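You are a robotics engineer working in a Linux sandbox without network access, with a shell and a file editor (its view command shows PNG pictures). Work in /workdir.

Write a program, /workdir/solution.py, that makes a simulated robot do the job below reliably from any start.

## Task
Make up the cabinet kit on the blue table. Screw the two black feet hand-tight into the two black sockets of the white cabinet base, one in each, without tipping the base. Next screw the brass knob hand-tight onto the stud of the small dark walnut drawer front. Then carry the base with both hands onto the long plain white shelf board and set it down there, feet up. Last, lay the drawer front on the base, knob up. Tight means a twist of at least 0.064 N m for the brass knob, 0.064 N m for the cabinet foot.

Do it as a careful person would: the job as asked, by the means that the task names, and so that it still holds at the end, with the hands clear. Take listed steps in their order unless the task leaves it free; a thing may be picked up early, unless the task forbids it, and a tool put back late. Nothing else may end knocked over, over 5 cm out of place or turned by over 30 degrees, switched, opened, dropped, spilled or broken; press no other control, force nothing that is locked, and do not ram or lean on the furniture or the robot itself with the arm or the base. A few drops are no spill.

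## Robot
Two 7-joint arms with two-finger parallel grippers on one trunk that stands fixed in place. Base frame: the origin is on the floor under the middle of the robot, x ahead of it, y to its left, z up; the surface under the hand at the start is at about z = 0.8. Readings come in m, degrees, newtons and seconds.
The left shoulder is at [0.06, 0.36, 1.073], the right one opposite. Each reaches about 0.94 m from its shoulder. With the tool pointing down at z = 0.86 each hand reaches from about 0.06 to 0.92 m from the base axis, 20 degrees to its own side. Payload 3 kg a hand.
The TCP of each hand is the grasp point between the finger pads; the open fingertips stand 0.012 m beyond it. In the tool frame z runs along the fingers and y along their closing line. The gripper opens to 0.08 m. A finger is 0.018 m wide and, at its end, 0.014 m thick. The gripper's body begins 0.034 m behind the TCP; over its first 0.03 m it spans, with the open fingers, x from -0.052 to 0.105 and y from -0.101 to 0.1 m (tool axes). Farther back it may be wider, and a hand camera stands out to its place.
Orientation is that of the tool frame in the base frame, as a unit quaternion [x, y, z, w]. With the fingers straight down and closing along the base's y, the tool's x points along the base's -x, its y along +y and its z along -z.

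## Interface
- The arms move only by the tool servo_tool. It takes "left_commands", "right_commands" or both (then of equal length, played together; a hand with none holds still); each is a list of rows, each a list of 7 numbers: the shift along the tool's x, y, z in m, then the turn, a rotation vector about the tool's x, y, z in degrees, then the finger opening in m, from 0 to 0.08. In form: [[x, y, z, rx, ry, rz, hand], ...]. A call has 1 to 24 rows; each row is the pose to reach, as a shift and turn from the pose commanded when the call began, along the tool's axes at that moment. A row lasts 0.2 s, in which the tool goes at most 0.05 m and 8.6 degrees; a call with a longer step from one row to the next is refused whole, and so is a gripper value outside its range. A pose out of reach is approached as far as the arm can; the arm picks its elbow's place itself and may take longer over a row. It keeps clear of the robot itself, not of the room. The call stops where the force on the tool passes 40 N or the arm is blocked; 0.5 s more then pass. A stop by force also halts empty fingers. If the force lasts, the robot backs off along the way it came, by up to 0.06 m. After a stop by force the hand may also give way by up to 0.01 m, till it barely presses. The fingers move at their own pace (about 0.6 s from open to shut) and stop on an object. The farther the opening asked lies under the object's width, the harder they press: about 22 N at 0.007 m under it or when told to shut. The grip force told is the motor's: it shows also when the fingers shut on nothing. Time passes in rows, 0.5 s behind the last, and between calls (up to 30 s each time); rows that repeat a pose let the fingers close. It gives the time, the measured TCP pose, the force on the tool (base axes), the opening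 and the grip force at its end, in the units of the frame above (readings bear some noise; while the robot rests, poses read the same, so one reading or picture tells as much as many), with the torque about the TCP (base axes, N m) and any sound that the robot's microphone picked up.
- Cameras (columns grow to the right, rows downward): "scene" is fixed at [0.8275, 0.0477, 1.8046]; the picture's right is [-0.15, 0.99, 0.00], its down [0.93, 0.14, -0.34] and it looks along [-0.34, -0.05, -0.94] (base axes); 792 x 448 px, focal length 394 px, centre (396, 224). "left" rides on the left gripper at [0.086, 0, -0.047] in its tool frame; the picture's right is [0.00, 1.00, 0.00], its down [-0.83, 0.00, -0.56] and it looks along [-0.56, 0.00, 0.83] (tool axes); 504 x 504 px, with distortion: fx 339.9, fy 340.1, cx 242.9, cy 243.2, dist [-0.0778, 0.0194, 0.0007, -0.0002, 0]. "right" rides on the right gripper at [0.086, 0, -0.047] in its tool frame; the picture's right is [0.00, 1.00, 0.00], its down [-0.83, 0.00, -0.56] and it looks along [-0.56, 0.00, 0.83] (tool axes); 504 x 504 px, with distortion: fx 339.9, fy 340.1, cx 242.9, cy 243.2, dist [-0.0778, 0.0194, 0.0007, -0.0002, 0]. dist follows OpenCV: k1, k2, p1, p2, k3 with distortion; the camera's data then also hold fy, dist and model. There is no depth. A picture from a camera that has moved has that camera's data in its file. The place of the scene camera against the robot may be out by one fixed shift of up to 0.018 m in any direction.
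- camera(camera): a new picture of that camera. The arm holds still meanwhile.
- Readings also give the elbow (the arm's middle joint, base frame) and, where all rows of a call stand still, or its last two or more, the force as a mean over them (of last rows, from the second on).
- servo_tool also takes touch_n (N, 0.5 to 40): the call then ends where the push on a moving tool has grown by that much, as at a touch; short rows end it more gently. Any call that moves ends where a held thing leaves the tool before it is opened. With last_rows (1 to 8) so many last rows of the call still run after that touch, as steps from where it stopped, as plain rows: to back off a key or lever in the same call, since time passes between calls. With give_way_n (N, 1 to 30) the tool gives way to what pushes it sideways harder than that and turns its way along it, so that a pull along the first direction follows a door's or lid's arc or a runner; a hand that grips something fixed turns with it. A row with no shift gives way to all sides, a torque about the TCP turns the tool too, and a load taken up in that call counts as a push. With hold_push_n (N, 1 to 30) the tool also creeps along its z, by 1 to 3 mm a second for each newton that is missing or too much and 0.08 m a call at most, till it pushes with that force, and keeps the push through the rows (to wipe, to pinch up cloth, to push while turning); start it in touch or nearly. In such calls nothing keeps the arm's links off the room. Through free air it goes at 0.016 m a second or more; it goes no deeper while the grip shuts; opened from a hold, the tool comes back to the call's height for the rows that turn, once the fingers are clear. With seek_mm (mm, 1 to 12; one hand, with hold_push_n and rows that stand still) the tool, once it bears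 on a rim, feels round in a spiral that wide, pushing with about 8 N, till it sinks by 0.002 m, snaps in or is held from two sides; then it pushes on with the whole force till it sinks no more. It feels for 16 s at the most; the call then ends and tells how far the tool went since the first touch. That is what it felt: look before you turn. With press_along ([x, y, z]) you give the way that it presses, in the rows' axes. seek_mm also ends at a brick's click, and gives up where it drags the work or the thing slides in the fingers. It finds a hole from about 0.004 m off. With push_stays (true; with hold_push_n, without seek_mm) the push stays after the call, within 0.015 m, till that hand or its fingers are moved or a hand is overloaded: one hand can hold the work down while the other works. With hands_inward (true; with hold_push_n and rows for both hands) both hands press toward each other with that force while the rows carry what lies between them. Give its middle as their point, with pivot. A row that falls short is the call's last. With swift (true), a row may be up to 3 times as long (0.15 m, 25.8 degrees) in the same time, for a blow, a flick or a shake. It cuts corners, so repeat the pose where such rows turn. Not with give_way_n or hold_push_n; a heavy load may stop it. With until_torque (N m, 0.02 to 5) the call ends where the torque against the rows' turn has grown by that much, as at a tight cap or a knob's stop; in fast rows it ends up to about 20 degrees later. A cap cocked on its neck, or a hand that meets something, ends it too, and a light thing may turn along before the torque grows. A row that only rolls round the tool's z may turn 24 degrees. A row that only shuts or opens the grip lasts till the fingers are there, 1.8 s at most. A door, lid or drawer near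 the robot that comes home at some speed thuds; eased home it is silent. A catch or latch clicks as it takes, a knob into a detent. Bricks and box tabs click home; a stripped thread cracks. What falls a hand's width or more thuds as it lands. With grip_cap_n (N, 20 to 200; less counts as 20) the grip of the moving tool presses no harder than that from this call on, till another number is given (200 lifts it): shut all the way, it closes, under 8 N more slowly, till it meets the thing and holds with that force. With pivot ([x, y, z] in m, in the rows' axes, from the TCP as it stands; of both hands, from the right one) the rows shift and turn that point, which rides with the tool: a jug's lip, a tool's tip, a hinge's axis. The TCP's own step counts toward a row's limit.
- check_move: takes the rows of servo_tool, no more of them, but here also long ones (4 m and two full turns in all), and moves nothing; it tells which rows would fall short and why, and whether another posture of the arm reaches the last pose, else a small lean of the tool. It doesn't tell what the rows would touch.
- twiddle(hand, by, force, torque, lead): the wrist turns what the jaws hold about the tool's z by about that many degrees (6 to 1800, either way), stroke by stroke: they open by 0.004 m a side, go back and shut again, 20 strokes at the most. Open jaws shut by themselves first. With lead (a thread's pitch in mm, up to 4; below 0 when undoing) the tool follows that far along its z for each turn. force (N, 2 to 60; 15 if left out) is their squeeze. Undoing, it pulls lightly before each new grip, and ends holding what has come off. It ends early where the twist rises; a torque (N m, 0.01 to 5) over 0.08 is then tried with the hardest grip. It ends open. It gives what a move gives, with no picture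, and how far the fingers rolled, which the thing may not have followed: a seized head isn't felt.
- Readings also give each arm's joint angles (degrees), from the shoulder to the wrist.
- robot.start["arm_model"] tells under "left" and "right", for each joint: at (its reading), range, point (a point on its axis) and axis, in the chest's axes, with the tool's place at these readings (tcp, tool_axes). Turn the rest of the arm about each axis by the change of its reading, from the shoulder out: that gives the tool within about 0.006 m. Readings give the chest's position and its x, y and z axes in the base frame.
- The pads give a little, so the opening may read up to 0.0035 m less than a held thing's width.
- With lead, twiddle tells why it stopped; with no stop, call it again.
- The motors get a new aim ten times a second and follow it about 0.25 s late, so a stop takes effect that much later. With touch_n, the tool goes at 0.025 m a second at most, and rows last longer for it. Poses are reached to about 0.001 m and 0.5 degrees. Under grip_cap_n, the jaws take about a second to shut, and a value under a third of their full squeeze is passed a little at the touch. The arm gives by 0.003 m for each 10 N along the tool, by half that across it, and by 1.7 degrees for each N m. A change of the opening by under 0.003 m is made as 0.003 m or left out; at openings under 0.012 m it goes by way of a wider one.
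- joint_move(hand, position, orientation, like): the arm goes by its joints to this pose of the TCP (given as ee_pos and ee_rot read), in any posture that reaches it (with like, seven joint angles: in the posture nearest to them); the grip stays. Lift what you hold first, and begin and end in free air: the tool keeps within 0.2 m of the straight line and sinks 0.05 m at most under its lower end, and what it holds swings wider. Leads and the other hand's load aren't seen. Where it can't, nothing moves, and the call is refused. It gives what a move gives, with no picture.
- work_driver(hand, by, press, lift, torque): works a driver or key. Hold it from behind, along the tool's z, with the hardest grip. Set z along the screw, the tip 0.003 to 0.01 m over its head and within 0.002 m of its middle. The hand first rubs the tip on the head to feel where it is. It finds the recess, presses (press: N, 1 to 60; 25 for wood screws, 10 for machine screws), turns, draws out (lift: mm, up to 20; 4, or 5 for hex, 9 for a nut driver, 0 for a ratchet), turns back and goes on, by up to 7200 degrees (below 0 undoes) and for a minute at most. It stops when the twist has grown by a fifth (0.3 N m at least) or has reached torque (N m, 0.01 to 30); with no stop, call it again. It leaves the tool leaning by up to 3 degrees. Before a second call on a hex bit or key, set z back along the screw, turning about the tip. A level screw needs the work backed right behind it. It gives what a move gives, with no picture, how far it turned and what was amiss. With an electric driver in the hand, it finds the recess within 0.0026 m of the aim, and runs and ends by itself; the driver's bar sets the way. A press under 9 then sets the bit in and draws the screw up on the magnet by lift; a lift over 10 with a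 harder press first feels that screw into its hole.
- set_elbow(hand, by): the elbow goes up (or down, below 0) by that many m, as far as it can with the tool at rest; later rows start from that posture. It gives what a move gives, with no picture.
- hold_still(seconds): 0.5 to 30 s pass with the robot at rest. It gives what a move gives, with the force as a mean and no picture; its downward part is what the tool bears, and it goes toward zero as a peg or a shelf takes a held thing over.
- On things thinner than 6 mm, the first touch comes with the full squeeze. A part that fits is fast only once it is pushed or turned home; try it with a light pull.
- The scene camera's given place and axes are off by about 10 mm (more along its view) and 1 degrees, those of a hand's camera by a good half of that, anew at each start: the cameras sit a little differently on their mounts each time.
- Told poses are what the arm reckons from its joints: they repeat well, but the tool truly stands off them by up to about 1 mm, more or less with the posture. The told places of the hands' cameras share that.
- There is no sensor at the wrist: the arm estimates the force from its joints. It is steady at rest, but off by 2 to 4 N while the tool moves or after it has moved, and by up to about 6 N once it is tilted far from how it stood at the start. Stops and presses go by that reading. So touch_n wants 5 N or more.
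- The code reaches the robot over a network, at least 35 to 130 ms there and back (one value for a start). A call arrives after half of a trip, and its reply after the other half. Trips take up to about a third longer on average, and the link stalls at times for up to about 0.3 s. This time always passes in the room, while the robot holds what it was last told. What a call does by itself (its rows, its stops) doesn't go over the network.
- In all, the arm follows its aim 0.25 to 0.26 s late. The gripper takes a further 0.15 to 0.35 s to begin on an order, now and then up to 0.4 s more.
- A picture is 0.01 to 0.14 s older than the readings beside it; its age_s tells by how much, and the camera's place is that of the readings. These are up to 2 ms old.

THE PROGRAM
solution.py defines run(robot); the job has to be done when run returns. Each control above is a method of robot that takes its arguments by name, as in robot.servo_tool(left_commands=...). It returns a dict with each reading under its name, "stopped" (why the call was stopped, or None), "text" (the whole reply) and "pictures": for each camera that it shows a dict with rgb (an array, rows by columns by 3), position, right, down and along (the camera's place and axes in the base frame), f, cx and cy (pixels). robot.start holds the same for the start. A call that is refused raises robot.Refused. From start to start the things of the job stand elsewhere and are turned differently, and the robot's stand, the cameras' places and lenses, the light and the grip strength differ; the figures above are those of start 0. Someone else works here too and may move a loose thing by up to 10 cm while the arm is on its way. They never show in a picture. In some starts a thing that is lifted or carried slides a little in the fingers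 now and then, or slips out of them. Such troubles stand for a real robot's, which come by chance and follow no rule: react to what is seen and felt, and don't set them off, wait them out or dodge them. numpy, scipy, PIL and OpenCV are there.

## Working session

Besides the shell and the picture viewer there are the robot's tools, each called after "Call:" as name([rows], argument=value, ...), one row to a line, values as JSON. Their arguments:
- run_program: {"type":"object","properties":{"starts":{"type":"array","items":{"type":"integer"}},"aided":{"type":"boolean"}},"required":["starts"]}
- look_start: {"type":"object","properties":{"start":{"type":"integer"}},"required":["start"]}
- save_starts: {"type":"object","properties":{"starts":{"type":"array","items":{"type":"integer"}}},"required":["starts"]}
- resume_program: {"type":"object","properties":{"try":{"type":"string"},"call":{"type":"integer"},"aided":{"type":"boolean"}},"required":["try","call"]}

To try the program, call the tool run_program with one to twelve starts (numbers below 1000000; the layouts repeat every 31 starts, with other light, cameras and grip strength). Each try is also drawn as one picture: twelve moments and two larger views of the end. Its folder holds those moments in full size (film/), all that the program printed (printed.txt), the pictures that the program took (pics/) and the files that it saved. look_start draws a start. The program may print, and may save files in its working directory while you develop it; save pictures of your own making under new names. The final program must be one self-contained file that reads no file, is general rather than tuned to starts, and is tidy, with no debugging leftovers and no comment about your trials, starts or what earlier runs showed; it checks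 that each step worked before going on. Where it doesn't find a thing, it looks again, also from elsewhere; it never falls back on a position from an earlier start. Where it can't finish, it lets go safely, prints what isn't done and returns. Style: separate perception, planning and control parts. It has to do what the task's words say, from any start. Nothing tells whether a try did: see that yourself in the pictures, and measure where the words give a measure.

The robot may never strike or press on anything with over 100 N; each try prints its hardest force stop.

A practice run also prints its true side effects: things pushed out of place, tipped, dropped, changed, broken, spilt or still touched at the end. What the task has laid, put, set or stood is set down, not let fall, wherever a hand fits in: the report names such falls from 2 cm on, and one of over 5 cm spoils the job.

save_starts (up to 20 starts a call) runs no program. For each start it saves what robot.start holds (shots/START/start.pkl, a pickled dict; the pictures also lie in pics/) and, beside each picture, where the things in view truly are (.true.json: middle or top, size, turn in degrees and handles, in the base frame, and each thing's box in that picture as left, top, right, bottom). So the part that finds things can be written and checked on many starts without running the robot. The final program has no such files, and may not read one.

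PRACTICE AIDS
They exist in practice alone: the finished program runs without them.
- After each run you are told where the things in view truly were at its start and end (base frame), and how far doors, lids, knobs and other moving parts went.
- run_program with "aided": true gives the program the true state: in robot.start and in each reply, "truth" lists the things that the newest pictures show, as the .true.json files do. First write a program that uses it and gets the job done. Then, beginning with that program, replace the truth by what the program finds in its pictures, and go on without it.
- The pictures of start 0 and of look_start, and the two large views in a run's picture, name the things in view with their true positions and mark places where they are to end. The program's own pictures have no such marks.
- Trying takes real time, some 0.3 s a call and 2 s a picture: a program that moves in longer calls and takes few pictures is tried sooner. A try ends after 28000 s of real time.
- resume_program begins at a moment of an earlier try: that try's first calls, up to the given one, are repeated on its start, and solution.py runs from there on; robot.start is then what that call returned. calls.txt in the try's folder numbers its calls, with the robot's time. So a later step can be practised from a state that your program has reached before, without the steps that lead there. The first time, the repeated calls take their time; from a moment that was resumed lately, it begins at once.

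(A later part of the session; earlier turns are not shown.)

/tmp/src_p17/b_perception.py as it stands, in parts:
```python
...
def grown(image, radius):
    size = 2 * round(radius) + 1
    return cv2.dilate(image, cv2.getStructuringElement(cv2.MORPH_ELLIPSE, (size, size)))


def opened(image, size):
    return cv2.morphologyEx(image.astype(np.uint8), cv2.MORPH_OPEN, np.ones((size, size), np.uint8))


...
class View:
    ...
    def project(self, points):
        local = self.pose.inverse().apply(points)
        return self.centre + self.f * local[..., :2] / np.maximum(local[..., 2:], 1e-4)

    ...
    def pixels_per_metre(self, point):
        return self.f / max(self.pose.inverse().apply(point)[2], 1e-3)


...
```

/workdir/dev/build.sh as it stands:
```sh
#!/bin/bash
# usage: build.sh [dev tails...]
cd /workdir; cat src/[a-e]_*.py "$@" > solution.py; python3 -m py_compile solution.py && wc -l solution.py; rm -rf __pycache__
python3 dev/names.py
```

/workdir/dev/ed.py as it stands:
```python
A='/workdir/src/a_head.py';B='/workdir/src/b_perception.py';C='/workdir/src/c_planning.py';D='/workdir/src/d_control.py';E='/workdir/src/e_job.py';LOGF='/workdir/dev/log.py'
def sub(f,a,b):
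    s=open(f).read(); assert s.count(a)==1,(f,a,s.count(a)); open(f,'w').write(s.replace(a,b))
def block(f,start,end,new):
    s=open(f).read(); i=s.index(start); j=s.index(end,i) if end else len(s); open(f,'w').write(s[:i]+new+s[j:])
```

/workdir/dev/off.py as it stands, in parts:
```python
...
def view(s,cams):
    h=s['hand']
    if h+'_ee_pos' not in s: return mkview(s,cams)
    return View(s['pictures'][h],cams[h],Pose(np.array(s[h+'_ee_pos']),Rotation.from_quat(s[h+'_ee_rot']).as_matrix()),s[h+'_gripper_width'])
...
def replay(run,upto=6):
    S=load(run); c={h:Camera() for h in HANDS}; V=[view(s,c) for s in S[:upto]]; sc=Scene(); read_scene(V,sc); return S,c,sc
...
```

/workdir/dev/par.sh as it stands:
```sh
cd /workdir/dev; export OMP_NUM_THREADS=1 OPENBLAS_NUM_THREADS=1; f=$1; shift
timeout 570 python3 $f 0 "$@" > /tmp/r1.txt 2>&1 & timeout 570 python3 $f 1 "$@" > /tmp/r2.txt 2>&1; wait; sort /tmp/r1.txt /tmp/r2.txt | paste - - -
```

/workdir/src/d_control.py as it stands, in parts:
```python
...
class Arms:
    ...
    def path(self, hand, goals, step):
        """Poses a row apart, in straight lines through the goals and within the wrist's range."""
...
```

```bash
cd /workdir && cat src/b_perception.py | sed -n 1,330p
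```

```text
# =============================================================================
# Perception
# =============================================================================

# How far a fit may stray from its guess: x, y, z in m, then turns about them in degrees.
FIXED = (1e-6, 1e-6, 1e-6, 1e-4, 1e-4, 1e-4)
TURNING = (1e-6, 1e-6, 1e-6, 0.3, 0.3, 0.3)
STANDING = (0.05, 0.05, 1e-5, 1e-3, 1e-3, 1e-3)
UPRIGHT = (0.05, 0.05, 0.02, 1e-3, 1e-3, 1e-3)
FLAT = (0.05, 0.05, 1e-5, 1e-3, 1e-3, 20)
LEVEL = (0.05, 0.05, 0.001, 1e-3, 1e-3, 20)
SWINGING = (0.05, 0.05, 1e-5, 30, 30, 1e-3)
FREE = (0.05, 0.05, 0.02, 30, 30, 30)

COARSE = (24, 16, 12, 8, 5, 3, 2.5, 2.5)      # edge search ranges of a fit's rounds, px
FINE = (10, 6, 4, 2.5, 2.5, 2.5)

CELL = 0.004                                   # of the maps of the table
MAP_X, MAP_Y = np.arange(0.10, 1.08, CELL), np.arange(-0.62, 0.62, CELL)
MAP_XY = np.stack(np.meshgrid(MAP_X, MAP_Y, indexing="ij"), axis=-1)
CLUTTER_HEIGHT = 0.055                         # taken for all that is neither table nor kit


def map_index(points):
    points = np.asarray(points)
    return tuple(np.clip(np.rint((points[..., k] - axis[0]) / CELL).astype(int), 0, len(axis) - 1)
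                 for k, axis in enumerate((MAP_X, MAP_Y)))


def fill(image, points, value):
    """Paint the convex hull of (column, row) points."""
    fine = np.rint(np.clip(points, -1e4, 1e4) * 16).astype(np.int32, order="C")
    cv2.fillConvexPoly(image, cv2.convexHull(fine), value, shift=4)


def fill_map(image, points, value):
    fill(image, (points[:, 1::-1] - [MAP_Y[0], MAP_X[0]]) / CELL, value)


def grown(image, radius):
    size = 2 * round(radius) + 1
    return cv2.dilate(image, cv2.getStructuringElement(cv2.MORPH_ELLIPSE, (size, size)))


def opened(image, size):
    return cv2.morphologyEx(image.astype(np.uint8), cv2.MORPH_OPEN, np.ones((size, size), np.uint8))


def sample(image, pixels):
    return ndimage.map_coordinates(image, [pixels[..., 1], pixels[..., 0]], order=1)


class Camera:
    """What has been learnt of a hand camera: its colour cast, and how it is off its told place."""

    TABLE_HUE = np.array([0.87, 1.0, 1.15])
    WHITE = 180.0

    def __init__(self):
        self.gains = None
        self.mount = Pose(np.zeros(3))      # in the tool frame
        self.placed = self.aimed = False    # whether the mount's shift and its turn are known

    def balance(self, rgb):
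        """The first picture sets the gains: its bluish part is table, its bright part shelf."""
        if self.gains is None:
            pixels = cv2.blur(rgb, (7, 7))[::3, ::3].reshape(-1, 3)
            pixels = pixels[pixels[:, 1] > 60]
            warmth = np.log((pixels[:, 0] + 1) / (pixels[:, 2] + 1))
            table = np.median(pixels[np.abs(warmth - np.percentile(warmth, 15)) < 0.08], axis=0)
            level = self.WHITE / np.percentile(pixels[:, 1], 93)
            self.gains = (level * self.TABLE_HUE * table[1] / table).astype(np.float32)
        return rgb * self.gains


class View:
    """A hand camera's picture, undistorted and sorted into the colours of the kit."""

    def __init__(self, picture, camera, tool, opening):
        self.camera, self.tool = camera, tool
        axes = np.array([picture["right"], picture["down"], picture["along"]]).T
        told = Pose(np.array(picture["position"]), Rotation.from_matrix(axes).as_matrix())
        self.told = tool.inverse() @ told
        self.f, self.centre = picture["f"], np.array([picture["cx"], picture["cy"]])
        pinhole = np.array([[self.f, 0, picture["cx"]], [0, self.f, picture["cy"]], [0, 0, 1]])
        lens = pinhole.copy()
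        lens[1, 1] = picture.get("fy", self.f)
        rgb = cv2.undistort(np.asarray(picture["rgb"], np.float32), lens,
                            np.array(picture.get("dist", np.zeros(5)), float), None, pinhole)
        self.rgb = camera.balance(rgb)
        self.frame = np.pad(np.ones_like(rgb[3:-3, 3:-3, 0]), 3)
        self.clear = self.frame.copy()
        self._sort_colours()
        if not camera.placed:
            place_camera(self, opening)
        self._hide_fingers(opening)

    @property
    def pose(self):
        return self.tool @ self.camera.mount @ self.told

    def _sort_colours(self):
        """masks tell where each colour is; contrasts fall sharply at that colour's outline."""
        red, green, blue = cv2.split(cv2.GaussianBlur(self.rgb, (0, 0), 0.8) + 6)
        warmth, yellow = np.log(red / blue), np.log(green / np.sqrt(red * blue))
        brass = (warmth > 0.3) & (yellow > 0.07)
        table = (warmth < -0.14) & (green > 42) & (np.abs(yellow) < 0.08)
        walnut = (warmth > 0.1) & (yellow < 0.05) & (green < 140) & (red > 1.08 * green)
        grey = ~(brass | table | walnut) & (warmth < 0.25)
        groove = cv2.morphologyEx(np.log(blue), cv2.MORPH_BLACKHAT, np.ones((7, 7), np.uint8))
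        masks = dict(brass=brass, table=table, walnut=walnut, groove=grown(groove, 1) > 0.12,
                     black=grey & (green < 115), white=grey & (green > 100))
        self.masks = {name: mask.astype(np.float32) for name, mask in masks.items()}
        self.contrasts = dict(white=red, black=-70 * np.log(blue + 4), brass=2 * (green - blue),
                              walnut=2 * (red - blue) - 0.3 * blue)

    def _hide_fingers(self, opening):
        margin = 0.001 if self.camera.placed else 0.01
        sections = [(0.012, -0.001, 0.014), (-0.005, -0.001, 0.016), (-0.04, 0.006, 0.03)]
        for side, stretch in product((-1, 1), (sections[:2], sections[1:])):
            corners = [(x * (0.009 + margin), side * (opening / 2 + y), z + margin)
                       for z, inner, outer in stretch
                       for y in (inner - margin, outer + margin) for x in (-1, 1)]
            fill(self.clear, self.project(self.tool.apply(corners)), 0)
        body = list(product((-0.02, 0.02), (-0.1, 0.1), (-0.033 + margin, -0.06)))
        fill(self.clear, self.project(self.tool.apply(body)), 0)

    def silhouette(self, shape, pose):
        image = np.zeros(self.clear.shape, np.uint8)
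        for piece in shape:
            fill(image, self.project(pose.apply(piece.vertices)), 1)
        return image

    def without(self, things):
        """This view with the places of some (shape, pose) pairs left out."""
        view = copy(self)
        for shape, pose in things:
            view.clear = view.clear * (1 - grown(self.silhouette(shape, pose), 4))
        return view

    def without_colour(self, colour):
        view = copy(self)
        view.clear = self.clear * (1 - grown(opened(self.masks[colour], 7), 5))
        return view

    def with_fingers(self):
        view = copy(self)
        view.clear = self.frame
        return view

    def project(self, points):
        local = self.pose.inverse().apply(points)
        return self.centre + self.f * local[..., :2] / np.maximum(local[..., 2:], 1e-4)

    def on_level(self, pixel, z):
        """The point at height z that a pixel shows."""
        pose = self.pose
        ray = pose.R @ np.append((np.asarray(pixel) - self.centre) / self.f, 1)
        return pose.p + ray * (z - pose.p[2]) / ray[2]

    def pixels_per_metre(self, point):
        return self.f / max(self.pose.inverse().apply(point)[2], 1e-3)


def outline(view, shape, pose):
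    """Yield for each piece its colour, its visible outline points and their normals in the picture."""
    eye = pose.inverse().apply(view.pose.p)
    for piece in shape:
        rays = piece.points - eye
        chosen = np.flatnonzero(np.sum(rays * piece.face_a, 1) * np.sum(rays * piece.face_b, 1) < 0)
        for other in shape:
            if other is not piece and len(chosen):
                until = np.inf if other.colour == piece.colour else 0.999
                chosen = chosen[~other.crossed_by(eye, rays[chosen], until)]
        outward = np.cross(piece.tangents[chosen], rays[chosen])
        outward *= np.sign(np.sum(outward * (piece.face_a + piece.face_b)[chosen], 1))[:, None]
        normals = (outward @ pose.R.T @ view.pose.R)[:, :2]
        normals /= np.linalg.norm(normals, axis=1, keepdims=True) + 1e-12
        points = pose.apply(piece.points[chosen])
        seen = sample(view.clear, view.project(points)) > 0.99
        if seen.any():
            yield piece.colour, points[seen], normals[seen]


def edge_offsets(view, colour, points, normals, span):
    """How many px outward of each outline point the colour's edge lies; NaN where there is none."""
    steps = np.arange(-span - 2, span + 2.01, 0.5)
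    pixels = view.project(points)[:, None] + steps[:, None] * normals[:, None]
    contrast, mask = sample(view.contrasts[colour], pixels), sample(view.masks[colour], pixels)
    fall = contrast[:, 2:-4] - contrast[:, 4:-2]
    before, here, after = fall[:, :-2], fall[:, 1:-1], fall[:, 2:]
    steps = steps[4:-4]
    merit = (here * (here >= before) * (here > after) * mask[:, :-8] * (1 - 0.7 * mask[:, 8:])
             * sample(view.clear, pixels[:, 8:]) * (1 - 0.5 * np.abs(steps) / span))
    best = np.arange(len(points)), merit.argmax(axis=1)
    bend = np.maximum(2 * here[best] - before[best] - after[best], 1e-6)
    offsets = steps[best[1]] + 0.25 * (after[best] - before[best]) / bend
    return np.where(merit[best] > 2.5, offsets, np.nan)


def edge_equations(views, shape, pose, span):
    """The edge offsets of all views, and how they change with the pose and with the camera's mount."""
    offsets, slopes = [np.zeros(0)], [np.zeros((0, 12))]
    for view in views:
        camera = view.pose
        for colour, points, normals in outline(view, shape, pose):
            local = camera.inverse().apply(points)
            depth = local[:, 2:]
            inward = -np.sum(normals * local[:, :2], 1, keepdims=True) / depth
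            by_local = view.f / depth * np.hstack([normals, inward])
            by_world = by_local @ camera.R.T
            offsets.append(edge_offsets(view, colour, points, normals, span))
            by_turn, by_swing = (np.radians(np.cross(points - centre, by_world))
                                 for centre in (pose.p, view.tool.p))
            slopes.append(np.hstack([by_world, by_turn,
                                     -by_world @ view.tool.R, -by_swing @ view.tool.R]))
    return np.concatenate(offsets), np.vstack(slopes)


def difference(pose, origin):
    return np.concatenate([pose.p - origin.p, turn_vector(pose.R @ origin.R.T)])


def stepped(pose, step):
    return Pose(pose.p + step[:3], turn(step[3:]) @ pose.R)


def fit(views, shape, guess, play, spans=COARSE, mount_play=()):
    """Move a shape till its outline lies on the pictures' edges; with mount_play, the camera too.

    Returns the pose and the share of the outline that the pictures bear out.
    """
    pose, camera = guess, views[0].camera
    mount_guess, play = camera.mount, np.array(play + mount_play)
    for span in spans:
        offsets, slopes = edge_equations(views, shape, pose, span)
        found = np.isfinite(offsets)
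        if found.sum() < 10:
            return pose, 0.0
        offsets, slopes = offsets[found], slopes[found, :len(play)] * play
        strayed = np.append(difference(pose, guess), difference(camera.mount, mount_guess))[:len(play)]
        step = np.zeros(len(play))
        for scale in (span, span / 2, span / 4, span / 4):
            weighted = slopes.T / (1 + ((offsets - slopes @ step) / scale) ** 2)
            step = np.linalg.solve(weighted @ slopes + np.eye(len(play)),
                                   weighted @ offsets - strayed / play)
        step *= play
        pose = stepped(pose, step[:6])
        if mount_play:
            camera.mount = stepped(camera.mount, step[6:])
    offsets, _ = edge_equations(views, shape, pose, spans[-1])
    return pose, float(np.sum(np.abs(offsets) < 0.7 * spans[-1]) / max(len(offsets), 20))


def place_camera(view, opening):
    """Find the shift of a camera's mount from where its picture shows the finger pads."""
    pads, camera = pad_shape(opening), view.camera
    _, points, normals = zip(*outline(view, pads, view.tool))
    points, normals = np.vstack(points)[::3], np.vstack(normals)[::3]
    shifts = np.mgrid[-0.025:0.025:0.0012, -0.018:0.018:0.0012, -0.03:0.03:0.0012].reshape(3, -1).T
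    pixels = view.project(points - (shifts @ view.tool.R.T)[:, None])
    darkness = cv2.GaussianBlur(view.contrasts["black"], (0, 0), 2)
    fall = sample(darkness, pixels - 4 * normals) - sample(darkness, pixels + 4 * normals)
    merit = np.clip(fall, -40, 40) * sample(view.masks["black"], pixels - 4 * normals)
    camera.mount = Pose(shifts[merit.sum(axis=1).argmax()])
    _, score = fit([view], pads, view.tool, FIXED, FINE, (0.01, 0.01, 0.01, 0.3, 0.02, 0.3))
    camera.placed = score > 0.55
    if not camera.placed:
        camera.mount = Pose(np.zeros(3))


def aim_cameras(views):
    """Find the turn of each camera's mount from how the bare base looks from different sides."""
    for camera in {view.camera for view in views if view.camera.placed and not view.camera.aimed}:
        mount = camera.mount
        own = [view for view in views if view.camera is camera]
        guess = next(match_board(views, BASE.bare, TABLE_Z))
        camera.aimed = fit(own, BASE.bare, guess, FLAT, COARSE, TURNING)[1] > 0.6
        if not camera.aimed:
            camera.mount = mount


def best_fit(views, shape, guesses, play):
    return max((fit(views, shape, guess, play) for guess in guesses), key=lambda found: found[1])


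def find_again(views, name, shape, guesses, play=LEVEL):
    """The exact pose of a thing that should be near one of the guesses; unless FREE, at their height."""
    pose, score = best_fit(views, shape, guesses, play)
    if score < 0.4 or (play is not FREE and abs(pose.p[2] - guesses[0].p[2]) > 0.008):
        raise Setback(f"the {name} is not where it was")
    return pose if play is FREE else pose.at(guesses[0].p[2])


@dataclass
class Scene:
    """Where the things were last seen, and which seats have their part screwed in."""
    poses: dict = field(default_factory=dict)
    fitted: dict = field(default_factory=lambda: {board: [] for board in BOARDS})
    loose: dict = field(default_factory=lambda: {FOOT: [], KNOB: []})
    clutter: np.ndarray = field(default_factory=lambda: np.zeros(MAP_XY.shape[:2], np.uint8))
    from_joint: np.ndarray = field(default_factory=lambda: np.ones(MAP_XY.shape[:2]))
    past_clutter: list = field(default_factory=list)    # as mapped whenever the whole kit was found

    def is_foreign(self, point):
        """Whether something other than the kit has been at this place all along."""
        return bool(self.past_clutter) and all(clutter[map_index(point)] for clutter in self.past_clutter)

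    def shape(self, board):
        return sum((board.fittings[seat] for seat in self.fitted[board]), board.bare)

    def free_seats(self, board):
        return [seat for seat in range(len(board.seats)) if seat not in self.fitted[board]]

    def seat(self, board, seat):
        return self.poses[board] @ Pose(board.seats[seat])

    def things(self, *but):
        """The (shape, pose) pairs of the kit, but for those with the poses given."""
        things = [(self.shape(board), pose) for board, pose in self.poses.items()]
        things += [(part.shape, pose) for part, poses in self.loose.items() for pose in poses]
        return [(shape, pose) for shape, pose in things if pose not in but]

    def fittings(self):
        """The (shape, pose) pairs of the sockets and of what is screwed on."""
        return [(self.shape(board)[1:], pose) for board, pose in self.poses.items()]

    def relief(self, *but, under=np.inf):
        """A map of heights. With under, only what begins below that height counts."""
```

```bash
cd /workdir && cat src/b_perception.py | sed -n 331,620p
```

```text
        heights = (TABLE_Z + CLUTTER_HEIGHT * self.clutter).astype(np.float32)
        solids = [pose.apply(piece.vertices) for shape, pose in self.things(*but) for piece in shape]
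        for solid in sorted(solids, key=lambda points: points[:, 2].max()):
            if solid[:, 2].min() < under:
                fill_map(heights, solid, float(solid[:, 2].max()))
        return heights

    def support(self, points, boards=BOARDS):
        """The height of the table, or of the board that lies there."""
        heights = np.full(np.shape(points)[:-1], TABLE_Z)
        for board in boards:
            pose = self.poses[board]
            over = board.inset(pose, points) > 0
            heights = np.maximum(heights, over * (pose.p[2] + board.size[2]))
        return heights

    def lies_on(self, board, lower):
        pose, under = self.poses.get(board), self.poses.get(lower)
        return (pose is not None and pose.tilt < 3 and abs(pose.p[2] - under.p[2] - lower.size[2]) < 0.006
                and lower.inset(under, board.rim(pose)).min() > -0.004)


def colour_map(views, colour, z):
    """For each cell at height z: in how many views it has that colour, and in how many it is seen."""
    points = np.dstack([MAP_XY, np.full(MAP_XY.shape[:2], z)])
    votes = seen = 0
    for view in views:
        pixels = view.project(points)
        votes = votes + sample(view.masks[colour] * view.clear, pixels)
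        seen = seen + sample(view.clear, pixels)
    return votes, seen


def table_top(views):
    """The cells within the outline of the blue table."""
    top = opened(colour_map(views, "table", TABLE_Z)[0] > 0.5, 9)
    if top.any():
        fill(top, np.argwhere(top)[:, ::-1], 1)
    return grown(top, 0.03 / CELL) > 0


def match_board(views, shape, z):
    """Yield the level poses at which a shape's plan matches the maps of its colours, the best first."""
    on_table, yaws = table_top(views), np.arange(0, 360, 4)
    half = int(apart(vertices_of(shape), ORIGIN.p).max() / CELL) + 6
    merits = np.zeros((len(yaws), *on_table.shape), np.float32)
    for piece in shape:
        votes, seen = colour_map(views, piece.colour, z + piece.vertices[:, 2].max())
        evidence = np.where(on_table, (2 * votes - seen) / np.maximum(seen, 1), -1)
        for yaw, merit in zip(yaws, merits):
            inside = np.zeros((2 * half + 1, 2 * half + 1), np.float32)
            fill(inside, (piece.vertices @ turn(UP * yaw).T)[:, 1::-1] / CELL + half, 1)
            around = grown(inside, 4) - inside
            merit += cv2.filter2D(evidence, -1, inside / inside.sum() - 0.5 * around / around.sum())
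    for _ in range(3):
        k, *cell = np.unravel_index(merits.argmax(), merits.shape)
        yield level_pose(MAP_XY[tuple(cell)], z, yaws[k])
        alike = np.abs(wrap(yaws - yaws[k], 180)) < 20
        merits[alike[:, None, None] & (apart(MAP_XY, MAP_XY[tuple(cell)]) < 0.04)] = -np.inf


def find_board(views, scene, board):
    """A board on the table or on the boards found before it, level or not; None if it isn't seen.

    Where both ways round look alike, it is taken to lie the way that it last did.
    """
    lower, shape, last = BOARDS[:BOARDS.index(board)], scene.shape(board), scene.poses.get(board)
    landmarks = shape if board is BASE else board.bare
    if board is not FRONT:
        views = [view.without_colour("walnut") for view in views]
    guesses = list(match_board(views, landmarks, TABLE_Z))
    z = float(scene.support(guesses[0].p, lower))
    if z > TABLE_Z:
        guesses = list(match_board(views, landmarks, z))
    pose, score = best_fit(views, shape, [level_pose(guess.p, scene.support(guess.p, lower), guess.yaw)
                                          for guess in guesses + [last] if guess], FLAT)
    if last:
        other = fit(views, shape, pose.turned(UP * 180, pose.p), FLAT)
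        pose, score = max((pose, score), other, key=lambda found: found[1] + 0.08 * (
            abs(wrap(found[0].yaw - last.yaw)) < 90))
    if scene.support(board.rim(pose), lower).max() > TABLE_Z or score < 0.7:
        askew, askew_score = fit(views, shape, pose, FREE)
        if askew_score > score + 0.1 and (askew.tilt > 2.5 or abs(askew.p[2] - pose.p[2]) > 0.007):
            pose, score = askew, askew_score
    return pose if score > 0.58 else None


def resting_poses(part, tilt, z):
    """Yield a part's poses with this tilt in all directions, and its lowest point at height z."""
    for way in range(0, 360, 15) if 0 < tilt < 180 else [0]:
        rotation = turn(tilt * direction(way))
        yield Pose(UP * (z - (vertices_of(part.shape) @ rotation[2]).min()), rotation)


def overlap(silhouette, region, clear):
    return np.sum(silhouette * region * clear) / max(np.sum(np.maximum(silhouette, region) * clear), 1)


def likeness(views, part, pose):
    """How well the part's colour fills its silhouette and no more; one view in three may be blocked."""
    shares = []
    for view in views:
        silhouette, size = view.silhouette(part.shape, pose), part.width * view.pixels_per_metre(pose.p)
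        if np.sum(silhouette * view.clear) > 0.25 * size ** 2:
            around = grown(silhouette, 0.25 * size)
            blurred = grown(silhouette, 1) * grown(1 - silhouette, 1)
            shares.append(overlap(silhouette, view.masks[part.colour] * around, view.clear * (1 - blurred)))
    shares = sorted(shares)[len(shares) // 3:]
    return sum(shares) / (len(shares) + 0.2)


def part_blobs(view, scene, part, waist):
    """Yield the patches of a picture that have the part's colour and size, each with its place.

    Patches are cut apart where they are narrower than waist.
    """
    scale = view.pixels_per_metre(view.on_level(view.centre, TABLE_Z + part.width / 2))
    mask = opened(view.masks[part.colour] * view.clear, 5)
    count, labels = cv2.connectedComponents(1 - grown(1 - mask, scale * waist / 2))
    for label in range(1, count):
        blob = grown(np.uint8(labels == label), scale * waist / 2)
        centroid = np.argwhere(blob).mean(axis=0)[::-1]
        point = view.on_level(centroid, TABLE_Z + part.width / 2)
        size = np.sqrt(blob.sum()) / view.pixels_per_metre(point)
        on_map = MAP_X[0] < point[0] < MAP_X[-1] and MAP_Y[0] < point[1] < MAP_Y[-1]
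        if on_map and not scene.is_foreign(point) and 0.55 < size / part.width < 2.0:
            yield blob, centroid, float(scene.support(point))


def guess_part(view, part, tilt, blob, centroid, z):
    """The pose with this tilt that best explains a patch."""
    poses = []
    for pose in resting_poses(part, tilt, z):
        middle = pose.apply(UP * 0.75 * part.head)
        poses.append(pose.shifted(view.on_level(centroid, middle[2]) - middle))
    return max(poses, key=lambda pose: overlap(view.silhouette(part.shape, pose), blob, view.clear))


def gap_under(scene, part, pose):
    points = pose.apply(vertices_of(part.shape))
    contact = points[points[:, 2] < points[:, 2].min() + 0.001].mean(axis=0)
    return contact[2] - float(scene.support(contact))


def part_candidates(views, scene, part, waists, tilts):
    """Yield (merit, pose) for every pose at rest that explains a patch; one upright may be on a seat."""
    for view, waist in product(views, waists):
        for blob, tilt in product(part_blobs(view, scene, part, waist * part.width), tilts):
            guess = guess_part(view, part, tilt, *blob)
            pose, score = fit(views, part.shape, guess, UPRIGHT if guess.on_end else FREE, COARSE[1:])
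            lowest, gap = -0.007 if pose.tilt < 45 else -0.015, gap_under(scene, part, pose)
            if lowest < gap < 0.022 and not scene.is_foreign(part.head_of(pose)):
                propped = gap > 0.007 or not (pose.on_end or abs(pose.tilt - part.lying_tilt) < 18)
                merit = 0.7 * likeness(views, part, pose) + 0.3 * score
                yield merit - 0.05 * propped - 0.02 * (pose.tilt > 1), pose


def find_part(views, scene, part):
    """The plainest loose part of a kind, or None.

    One that isn't seen upright at once may lean on an edge, or touch something of its own colour.
    """
    usual = (0, 180, part.lying_tilt)
    for waists, tilts in (([0], usual), ([0, 0.7], (*usual, 45, 110, 155))):
        merit, pose = max(part_candidates(views, scene, part, waists, tilts),
                          key=lambda candidate: candidate[0], default=(0, None))
        if merit > 0.82 and pose.tilt < 1:
            break
    return pose if merit > 0.64 else None


def find_parts(views, scene, part, count):
    views, found = [view.without(scene.fittings()) for view in views], []
    while len(found) < count and (pose := find_part(views, scene, part)):
        found.append(settled(scene, part, pose))
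        views = [view.without([(part.shape, pose)]) for view in views]
    return found


def settled(scene, part, pose):
    """A part's pose, put exactly on end or on its side where the pictures can't tell it from that."""
    head = part.head_of(pose)
    if pose.tilt < 12:
        pose = Pose(pose.p)
    elif pose.tilt > 180 - part.vagueness:
        pose = Pose(head + UP * part.head, turn((180, 0, 0)))
    elif 0 < pose.tilt - part.lying_tilt < part.vagueness:
        pose = pose.turned(lean_of(pose.axis) * (part.lying_tilt / pose.tilt - 1), head)
    gap = gap_under(scene, part, pose)
    return pose.shifted(-UP * max(gap, -0.008)) if gap < 0.007 * pose.on_end else pose


def find_clutter(views, scene):
    """The cells that no view shows as bare table, and that are no part of the kit."""
    kit = grown((Scene(scene.poses, scene.fitted, scene.loose).relief() > TABLE_Z + 0.001)
                .astype(np.uint8), 3)
    votes, _ = colour_map(views, "table", TABLE_Z)
    _, seen = colour_map([view.without(scene.things()) for view in views], "table", TABLE_Z)
    shaded = (seen < 0.5) & (grown(kit, 0.05 / CELL) > 0)
    return opened((votes < 0.5) & (kit == 0) & ~shaded, 4)


def find_joint(views, scene):
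    """Each cell's distance from the straight groove in which two table tops meet."""
    votes, seen = colour_map(views, "groove", TABLE_Z)
    groove = (votes > 0.4 * seen) & (grown(scene.relief(), 4) < TABLE_Z + 0.001)
    lines = cv2.HoughLines(groove.astype(np.uint8), 1, np.radians(0.5), round(0.2 / CELL))
    if lines is None:
        return scene.from_joint
    (offset, angle), (rows, columns) = lines.reshape(-1, 2)[0], np.indices(groove.shape)
    return CELL * np.abs(columns * np.cos(angle) + rows * np.sin(angle) - offset)


def read_scene(views, scene):
    """Bring the scene up to date from views of the whole table; returns what wasn't found."""
    if not scene.fitted[BASE]:
        aim_cameras(views)
    for board in BOARDS:
        pose = find_board(views, scene, board)
        if pose is None:
            return [board]
        scene.poses[board] = pose
    missing = []
    for board in (BASE, FRONT):
        count = len(scene.free_seats(board))
        scene.loose[board.part] = find_parts(views, scene, board.part, count)
        if len(scene.loose[board.part]) < count:
            missing.append(board.part)
    scene.clutter = find_clutter(views, scene)
    scene.from_joint = find_joint(views, scene)
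    if not missing:
        scene.past_clutter.append(scene.clutter)
    return missing


def find_stud(view, front):
    """The root of the stud, from its bright end; failing that, the middle of the drawer front."""
    tip = front.apply(STUD + UP * STUD_LENGTH)
    scale, expected = view.pixels_per_metre(tip), view.project(tip)
    rows, columns = np.indices(view.clear.shape)
    near = np.hypot(columns - expected[0], rows - expected[1]) < 0.004 * scale
    near &= view.clear > 0
    shine = cv2.GaussianBlur(view.rgb[..., 2], (0, 0), 1)[near]
    if len(shine) == 0 or shine.max() < np.median(shine) + 25:
        return front.apply(STUD)
    weights = np.maximum(shine - (shine.max() + np.median(shine)) / 2, 0)
    pixel = [np.average(axis[near], weights=weights) for axis in (columns, rows)]
    return view.on_level(pixel, tip[2]) - UP * STUD_LENGTH


def turned_with(scene, board, seat, least, most):
    """Guesses for a board that has turned clockwise about a seat, by an angle in this range."""
    return [scene.poses[board].turned(-UP * angle, scene.seat(board, seat).p)
            for angle in np.arange(least, most + 1, 3.5)]


def find_seat(view, scene, board, seat):
    """The exact place of a seat, from close by."""
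    pose = scene.poses[board] = find_again([view], board.name, scene.shape(board), [scene.poses[board]])
    if board is FRONT:
        return find_stud(view, pose)
    return find_again([view], "socket", SOCKET_SHAPES[seat], [pose], STANDING).apply(SOCKETS[seat])


def find_fallen(view, scene, part, pose):
    """The exact pose of a part that has fallen over, from close by."""
    seen, score = fit([view.without(scene.fittings())], part.shape, pose, LEVEL, COARSE[:5])
    if score < 0.4:
        raise Setback(f"the {part.name} is not where it lay")
    return seen.at(pose.p[2])


def find_held(view, part, assumed):
    """A part's pose in the tool frame; it may have slid between the pads, or swung about them."""
    if part.colour != "black":
        view = view.with_fingers()
    guesses = [view.tool @ assumed.turned((0, swing, 0), np.zeros(3)).shifted(UP * slide)
               for slide, swing in product((0, 0.006, 0.012), (0, -12, 12, -25, 25))]
    pose = find_again([view], part.name, part.shape_in_hand, guesses, FREE)
    if abs(pose.p[2] - guesses[0].p[2]) < 0.003:
        pose, _ = fit([view], part.shape_in_hand, pose.at(guesses[0].p[2]), SWINGING, FINE)
    return view.tool.inverse() @ pose


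def find_hanging(view, shape, assumed):
    """The drawer front's pose in the tool frame, while it hangs by its knob."""
    guesses = [view.tool @ assumed.turned((0, swing, 0), np.zeros(3)).shifted((aside, 0, slide))
               for aside, slide, swing in product((0, -0.009, 0.009), (0, 0.008), (0, -15, 15))]
    return view.tool.inverse() @ find_again([view], FRONT.name, shape, guesses, FREE)
```

```bash
cd /workdir/dev && cat mkcases.py; cat t45.py; cat mont.py; cat > t50.py <<'E'
from off import *
S,c,sc=replay('057_start3')
V=[view(s,c) for s in S[76:88]]
P=np.array([0.689,-0.199,0.846]); ims=[]
for v in V:
    u=v.project(P); r=int(0.09*v.pixels_per_metre(P))
    im=cv2.getRectSubPix(np.clip(v.rgb[...,::-1],0,255).astype(np.uint8),(2*r,2*r),tuple(map(float,u))); ims.append(cv2.resize(im,(250,250)))
cv2.imwrite('/tmp/a.png',np.vstack([np.hstack(ims[i:i+4]) for i in (0,4,8)]))
E
python3 t50.py
```

```text
# collects the logged surveys with a fallen part into one file
from reg import *
cases=[]
for run in sys.argv[2:]:
    seen={}; first=None
    for shots,S,c,sc,loose,close in surveys(run):
        if first is None:
            first=Scene(); read_scene([view(S[k],c) for k in shots],first)
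        for part in (FOOT,KNOB):
            ts=[t for p,t in loose if p is part]
            key=(tuple(sorted(tuple(np.round(t['centre'],2)) for t in ts if t['tilt']>3)),len(shots))
            if not key[0] or key in seen: continue
            seen[key]=1
            cases.append(dict(tag=f"{run[:3]}_{run[9:]}s{shots[0]}+{len(shots)}",part=part.name,truth=ts,clutter=first.clutter,
               shots=[{**S[k],'pictures':{h:{**p,'rgb':cv2.imencode('.png',p['rgb'])[1]} for h,p in S[k]['pictures'].items()}} for k in shots],
               cams={h:(x.gains,x.mount.p,x.mount.R) for h,x in c.items()},poses={b.name:(p.p,p.R) for b,p in sc.poses.items()},fitted={b.name:f for b,f in sc.fitted.items()}))
pickle.dump(cases,open(sys.argv[1],'wb')); print(len(cases))
import off
from off import *
_pc=off.part_candidates; ALL=[]
def pc(*a):
    r=list(_pc(*a)); ALL.append(r); return r
off.part_candidates=pc
K=sum((pickle.load(open(f'/tmp/cases_{x}.pkl','rb')) for x in sys.argv[2]),[])
for k in K[int(sys.argv[1])::2]:
    V,sc,part,count=opencase(k); ALL.clear(); t0=time.time()
    found=find_parts(V,sc,part,count); C=sum(ALL,[]); dt=time.time()-t0; s=k['tag']+' '+part.name[0]
    for t in k['truth']:
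        p=min(found,key=lambda p:apart(centre(part,p),t['centre']),default=None)
        if p is None or apart(centre(part,p),t['centre'])>0.02: s+=f" {t['tilt']}:MISSED"; continue
        m=max(c[0] for c in C if apart(centre(part,c[1]),t['centre'])<0.02)
        wrong=max([c[0] for c in C if apart(centre(part,c[1]),t['centre'])<0.02 and abs(settled(sc,part,c[1]).tilt-t['tilt'])>20],default=0)
        e=np.linalg.norm(centre(part,p)-t['centre'])*1000
        if t['tilt']>3 or p.tilt>1 or e>4: s+=f" {t['tilt']}:{p.tilt:.0f} e{e:.0f} {m:.2f}/{wrong:.2f}"
    false=max([c[0] for c in C if all(apart(centre(part,c[1]),u['centre'])>0.06 for u in k['truth'])],default=0)
    print(s,f"F{false:.2f} {dt:.0f}s",flush=True)
import sys,cv2,numpy as np
def mont(files,cols,out,scale=1.0):
    ims=[cv2.imread(f) if isinstance(f,str) else f for f in files]
    ims=[cv2.resize(i,None,fx=scale,fy=scale,interpolation=cv2.INTER_AREA if scale<1 else cv2.INTER_CUBIC) for i in ims]
    h=max(i.shape[0] for i in ims); w=max(i.shape[1] for i in ims)
    rows=(len(ims)+cols-1)//cols
    M=np.zeros((rows*h,cols*w,3),np.uint8)
    for k,i in enumerate(ims):
        M[(k//cols)*h:(k//cols)*h+i.shape[0],(k%cols)*w:(k%cols)*w+i.shape[1]]=i
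    cv2.imwrite(out,M)
if __name__=='__main__':
    mont(sys.argv[4:],int(sys.argv[1]),sys.argv[2],float(sys.argv[3]))
```

View /tmp/a.png

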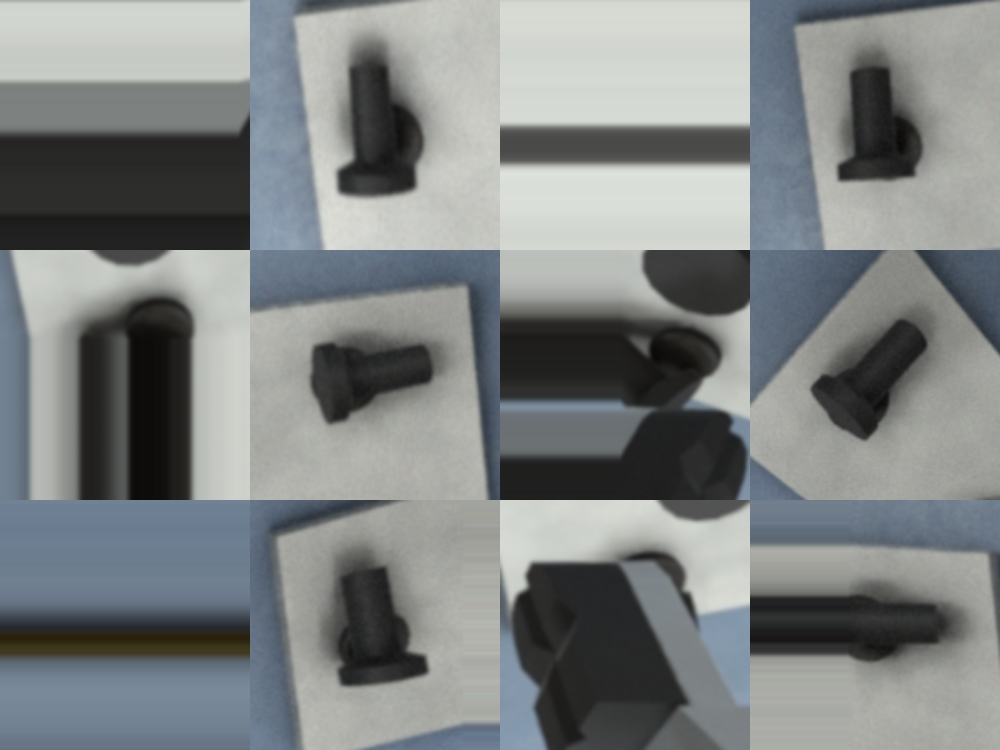

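```bash
cd /workdir/dev && python3 mkcases.py /tmp/cases_c.pkl 057_start3 057_start25 057_start8 057_start17 2>&1 | tail -1; cat reg.py
```

```text
33
# regression of find_parts on the logged surveys in which a part has fallen
from off import *
import re
def surveys(run):
    S=load(run); c={h:Camera() for h in HANDS}; sc=Scene(); shots=None; first=True
    lines=open(f'/workdir/runs/{run}/log.txt').read().split('\n')
    for i,l in enumerate(lines):
        if l.startswith('survey'): shots=[]
        m=re.match(r'  \[\d+\] shot (\d+)',l)
        if m and shots is not None: shots.append(int(m[1]))
        if l.startswith('  scene'):
            if first: read_scene([view(S[k],c) for k in shots],sc); first=False
            sc=Scene()
            for b in BOARDS:
                m=re.search(b.name+r' \[([^]]*)\] (\S+) tilt',l)
                if m: p=np.array(m[1].split(),float); sc.poses[b]=level_pose(p,p[2],float(m[2]))
            if len(sc.poses)<3: continue
            T={}
            for k in shots:
                for t in S[k]['truth']:
                    for part in (FOOT,KNOB):
                        if t['name'] in ('cabinet foot','brass knob') and part.name in t['name']: T[(part.name,tuple(np.round(t['centre'],2)))]=(part,t)
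            loose=[]
            for part,t in T.values():
                b=BASE if part is FOOT else FRONT
                on=[s for s in range(len(b.seats)) if apart(sc.seat(b,s).p,t['centre'])<0.004 and t.get('tilt',0)<3]
                if on: sc.fitted[b]=list(set(sc.fitted[b]+on))
                else: loose.append((part,t))
            nxt=[x for x in lines[i+1:i+8] if x.startswith('stand_up')]
            yield list(shots),S,c,sc,loose,(shots[-1]+1 if nxt and any(x.startswith('take') for x in lines[i+1:i+8]) else None)
def centre(part,p): return p.apply(UP*part.profile[-1][1]/2)
if __name__=='__main__':
  for run in sys.argv[1:]:
    seen=set()
    for shots,S,c,sc,loose,close in surveys(run):
        for part in (FOOT,KNOB):
            ts=[t for p,t in loose if p is part]
            odd=[t for t in ts if t.get('tilt',0)>3 and (tuple(t['centre']),len(shots)) not in seen]
            if not odd: continue
            V=[view(S[k],c) for k in shots]; t0=time.time()
            found=find_parts(V,sc,part,len(sc.free_seats(BASE if part is FOOT else FRONT)))
            for t in odd:
                seen.add((tuple(t['centre']),len(shots)))
                p=min(found,key=lambda p:apart(centre(part,p),t['centre']),default=None)
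                s=f"{run[:3]}_{run[9:]} s{shots[0]}+{len(shots)} {part.name} z{t['centre'][2]} tilt {t['tilt']}: "
                if p is None or apart(centre(part,p),t['centre'])>0.03: print(s,'MISSED'); continue
                s+=f"{p.tilt:.0f} err {((centre(part,p)-t['centre'])*1000).round()} like {likeness(V,part,p):.2f} {time.time()-t0:.0f}s"
                if close is not None and close<len(S):
                    v=view(S[close],c)
                    if apart(v.tool.p+APPROACH*v.tool.axis,part.head_of(p))<0.025:
                        q,sco=fit([v],part.shape,p,UPRIGHT if p.on_end else LEVEL); s+=f" | close {sco:.2f} like {likeness([v],part,q):.2f}"
                print(s,flush=True)
```

```bash
cd /workdir && cat > /tmp/e.py <<'E'
import sys; sys.path.insert(0,'/workdir/dev')
from ed import *
sub(B,'''    Patches are cut apart where they are narrower than waist.
''','''    With a waist, patches are cut apart where they are narrower. Without, they even join up
    across the places that are left out of the view.
''')
sub(B,'''    mask = opened(view.masks[part.colour] * view.clear, 5)
    count, labels = cv2.connectedComponents(1 - grown(1 - mask, scale * waist / 2))
    for label in range(1, count):
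        blob = grown(np.uint8(labels == label), scale * waist / 2)
''','''    mask = opened(view.masks[part.colour] * (view.clear if waist else view.frame), 5)
    _, labels = cv2.connectedComponents(1 - grown(1 - mask, scale * waist / 2))
    labels *= opened(mask * view.clear, 5)
    for label in np.unique(labels[labels > 0]):
        blob = grown(np.uint8(labels == label), scale * waist / 2)
''')
E
python3 /tmp/e.py; dev/build.sh; bash dev/par.sh t45.py c
```

```text
1997 solution.py
undefined set() unused {'__init__', '__matmul__', '__post_init__'} long []
057_17s101+6 f 89:84 e3 0.81/0.61 F0.44 4s	057_17s108+6 f 79:77 e1 0.85/0.71 F0.43 3s	057_17s123+6 f 79:78 e1 0.81/0.39 F0.43 3s
057_17s138+6 f 79:77 e1 0.85/0.51 F0.45 5s	057_17s16+12 f 65:67 e1 0.83/0.52 79:79 e1 0.80/0.57 F0.41 36s	057_17s44+6 f 79:79 e1 0.81/0.44 F0.39 4s
057_17s8+6 f 79:79 e1 0.81/0.39 F0.46 4s	057_17s86+6 f 79:79 e1 0.84/0.34 F0.45 3s	057_25s100+6 f 95:94 e2 0.82/0.45 F0.56 4s
057_25s107+6 f 79:79 e1 0.81/0.55 F0.49 3s	057_25s114+6 f 79:79 e2 0.89/0.00 F0.45 3s	057_25s121+6 f 79:79 e2 0.89/0.28 F0.55 3s
057_25s136+6 f 79:78 e2 0.77/0.54 F0.55 5s	057_25s151+6 f 97:95 e2 0.79/0.68 F0.56 4s	057_25s158+6 f 79:79 e2 0.87/0.69 F0.40 3s
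057_25s23+6 f 63:64 e1 0.81/0.46 F0.56 8s	057_25s38+6 f 69:69 e1 0.77/0.50 F0.45 5s	057_25s78+6 f 79:77 e2 0.74/0.56 F0.56 3s
057_25s8+6 f 79:78 e2 0.80/0.57 F0.56 10s	057_25s85+6 f 79:79 e2 0.78/0.61 F0.56 3s	057_3s76+12 f 69:MISSED F0.41 12s
057_3s76+6 f 69:MISSED F0.44 3s	057_3s8+6 f 94:92 e3 0.72/0.59 F0.44 10s	057_8s102+12 f 69:66 e1 0.73/0.48 F0.38 14s
057_8s102+6 f 69:MISSED F0.31 3s	057_8s123+6 f 69:69 e1 0.78/0.45 F0.46 4s	057_8s138+6 f 79:76 e1 0.84/0.44 F0.49 3s
057_8s145+6 f 79:74 e2 0.85/0.45 F0.39 3s	057_8s23+6 f 69:69 e1 0.71/0.59 F0.43 6s	057_8s38+6 f 180:180 e0 0.91/0.69 F0.44 5s
057_8s45+6 f 79:79 e1 0.87/0.45 F0.28 3s	057_8s8+6 f 79:79 e1 0.68/0.49 F0.09 5s	057_8s87+6 f 79:78 e1 0.82/0.66 F0.42 3s
```

```bash
cd /workdir && bash dev/par.sh t45.py ab
```

```text
028_52s28+6 f 79:78 e1 0.87/0.49 F0.50 6s	028_52s8+6 f 63:64 e2 0.84/0.51 F0.50 5s	028_52s8+6 k 74:75 e2 0.80/0.70 F0.00 4s
028_53s65+6 k 75:75 e0 0.84/0.73 F0.00 4s	028_53s8+6 f 79:78 e1 0.88/0.71 F0.66 4s	028_53s8+6 k 74:75 e1 0.82/0.72 F0.00 4s
028_54s8+6 f 79:77 e1 0.84/0.45 F0.57 5s	028_54s8+6 k 74:75 e2 0.86/0.72 F0.00 4s	028_55s8+6 f 79:78 e1 0.85/0.00 F0.55 3s
030_10s16+6 k 180:180 e2 0.91/0.69 F0.00 4s	030_10s24+12 k 74:75 e2 0.84/0.76 F0.00 5s	030_10s8+6 k 180:180 e1 0.91/0.65 F0.00 4s
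030_13s31+6 k 180:180 e1 0.90/0.69 F0.00 4s	030_13s8+6 k 74:75 e2 0.78/0.67 F0.00 2s	030_4s15+6 k 74:75 e1 0.76/0.63 F0.00 3s
030_4s22+6 k 74:75 e1 0.77/0.64 F0.00 3s	030_4s8+6 k 74:74 e2 0.75/0.61 F0.00 2s	030_6s15+6 k 74:70 e1 0.82/0.71 F0.00 6s
030_8s15+6 k 74:75 e1 0.77/0.65 F0.00 3s	030_9s8+6 k 74:75 e3 0.81/0.67 F0.00 4s	031_10s15+6 k 74:75 e2 0.81/0.67 F0.00 6s
031_10s8+6 k 74:75 e2 0.85/0.69 F0.00 6s	031_13s15+6 k 180:180 e1 0.91/0.69 F0.00 6s	031_13s22+6 k 74:75 e1 0.83/0.71 F0.00 5s
031_15s8+12 k 180:180 e2 0.75/0.61 F0.00 4s	031_15s8+6 k 180:180 e2 0.78/0.58 F0.00 2s	031_8s22+6 k 74:75 e1 0.83/0.73 F0.00 6s
031_8s31+6 k 74:75 e1 0.82/0.72 F0.00 6s	031_8s8+6 k 180:180 e1 0.89/0.85 F0.00 6s	031_9s8+6 k 74:75 e1 0.84/0.73 F0.00 6s
032_16s8+6 k 74:75 e2 0.83/0.72 F0.00 4s	032_17s8+6 k 74:75 e1 0.85/0.75 F0.00 5s	032_19s15+6 k 74:75 e1 0.79/0.65 F0.00 3s
032_19s8+6 k 74:75 e2 0.77/0.67 F0.00 3s	032_20s15+6 k 75:75 e1 0.84/0.72 F0.00 7s	053_133s35+6 f 79:79 e1 0.86/0.47 F0.47 2s
053_201s30+6 f 79:79 e2 0.80/0.56 F0.47 8s	053_201s37+12 f 79:79 e2 0.80/0.52 F0.41 27s	053_201s9+6 f 79:79 e1 0.89/0.31 F0.49 6s
055_11s8+12 f 79:77 e2 0.78/0.64 F0.40 20s	055_11s8+6 f 79:75 e3 0.77/0.69 F0.29 6s	055_14s281+6 f 90:90 e1 0.75/0.46 F0.51 8s
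055_14s304+12 f 65:66 e1 0.75/0.47 F0.40 22s	055_14s350+6 f 79:79 e1 0.74/0.58 F0.46 3s	055_14s365+6 f 79:79 e1 0.68/0.54 F0.22 3s
055_14s8+12 f 69:69 e1 0.90/0.54 F0.40 14s	055_14s8+6 f 69:68 e1 0.89/0.56 F0.42 4s	055_19s14+12 f 79:79 e1 0.78/0.58 F0.43 16s
055_19s8+6 f 79:79 e1 0.77/0.59 F0.42 4s	055_25s8+12 f 69:69 e2 0.79/0.49 F0.44 20s	055_25s8+6 f 69:69 e2 0.76/0.50 F0.58 8s
055_2s113+6 f 79:76 e1 0.82/0.70 F0.46 2s	055_2s120+6 f 79:79 e1 0.77/0.60 F0.43 2s	055_2s127+6 f 79:79 e0 0.86/0.42 F0.45 2s
055_2s142+6 f 79:79 e1 0.82/0.47 F0.42 3s	055_2s149+6 f 79:79 e1 0.88/0.47 F0.59 2s	055_2s16+12 f 99:95 e2 0.75/0.55 F0.39 27s
055_2s164+6 f 95:95 e1 0.76/0.47 F0.39 6s	055_2s45+12 f 79:79 e1 0.75/0.50 F0.39 24s	055_2s58+6 f 79:78 e1 0.85/0.43 F0.40 4s
055_2s98+6 f 89:90 e1 0.76/0.54 F0.44 5s	055_30s23+6 f 180:180 e1 0.90/0.64 F0.49 6s	055_30s30+12 f 180:180 e0 0.92/0.58 F0.42 22s
055_30s43+6 f 79:77 e1 0.82/0.36 F0.52 4s	055_30s58+12 f 79:75 e2 0.80/0.71 F0.44 18s	055_30s58+6 f 79:77 e2 0.76/0.57 F0.39 6s
055_30s8+6 f 79:78 e1 0.85/0.54 F0.52 9s	055_5s104+6 f 94:93 e2 0.78/0.63 F0.57 8s	055_5s23+12 f 69:69 e2 0.82/0.53 F0.48 16s
055_5s23+6 f 69:69 e2 0.80/0.50 F0.52 5s	055_5s8+6 f 89:88 e1 0.81/0.58 F0.64 6s	055_8s15+12 f 69:69 e1 0.78/0.49 F0.41 24s
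055_8s8+6 f 69:69 e1 0.78/0.49 F0.42 7s		
```

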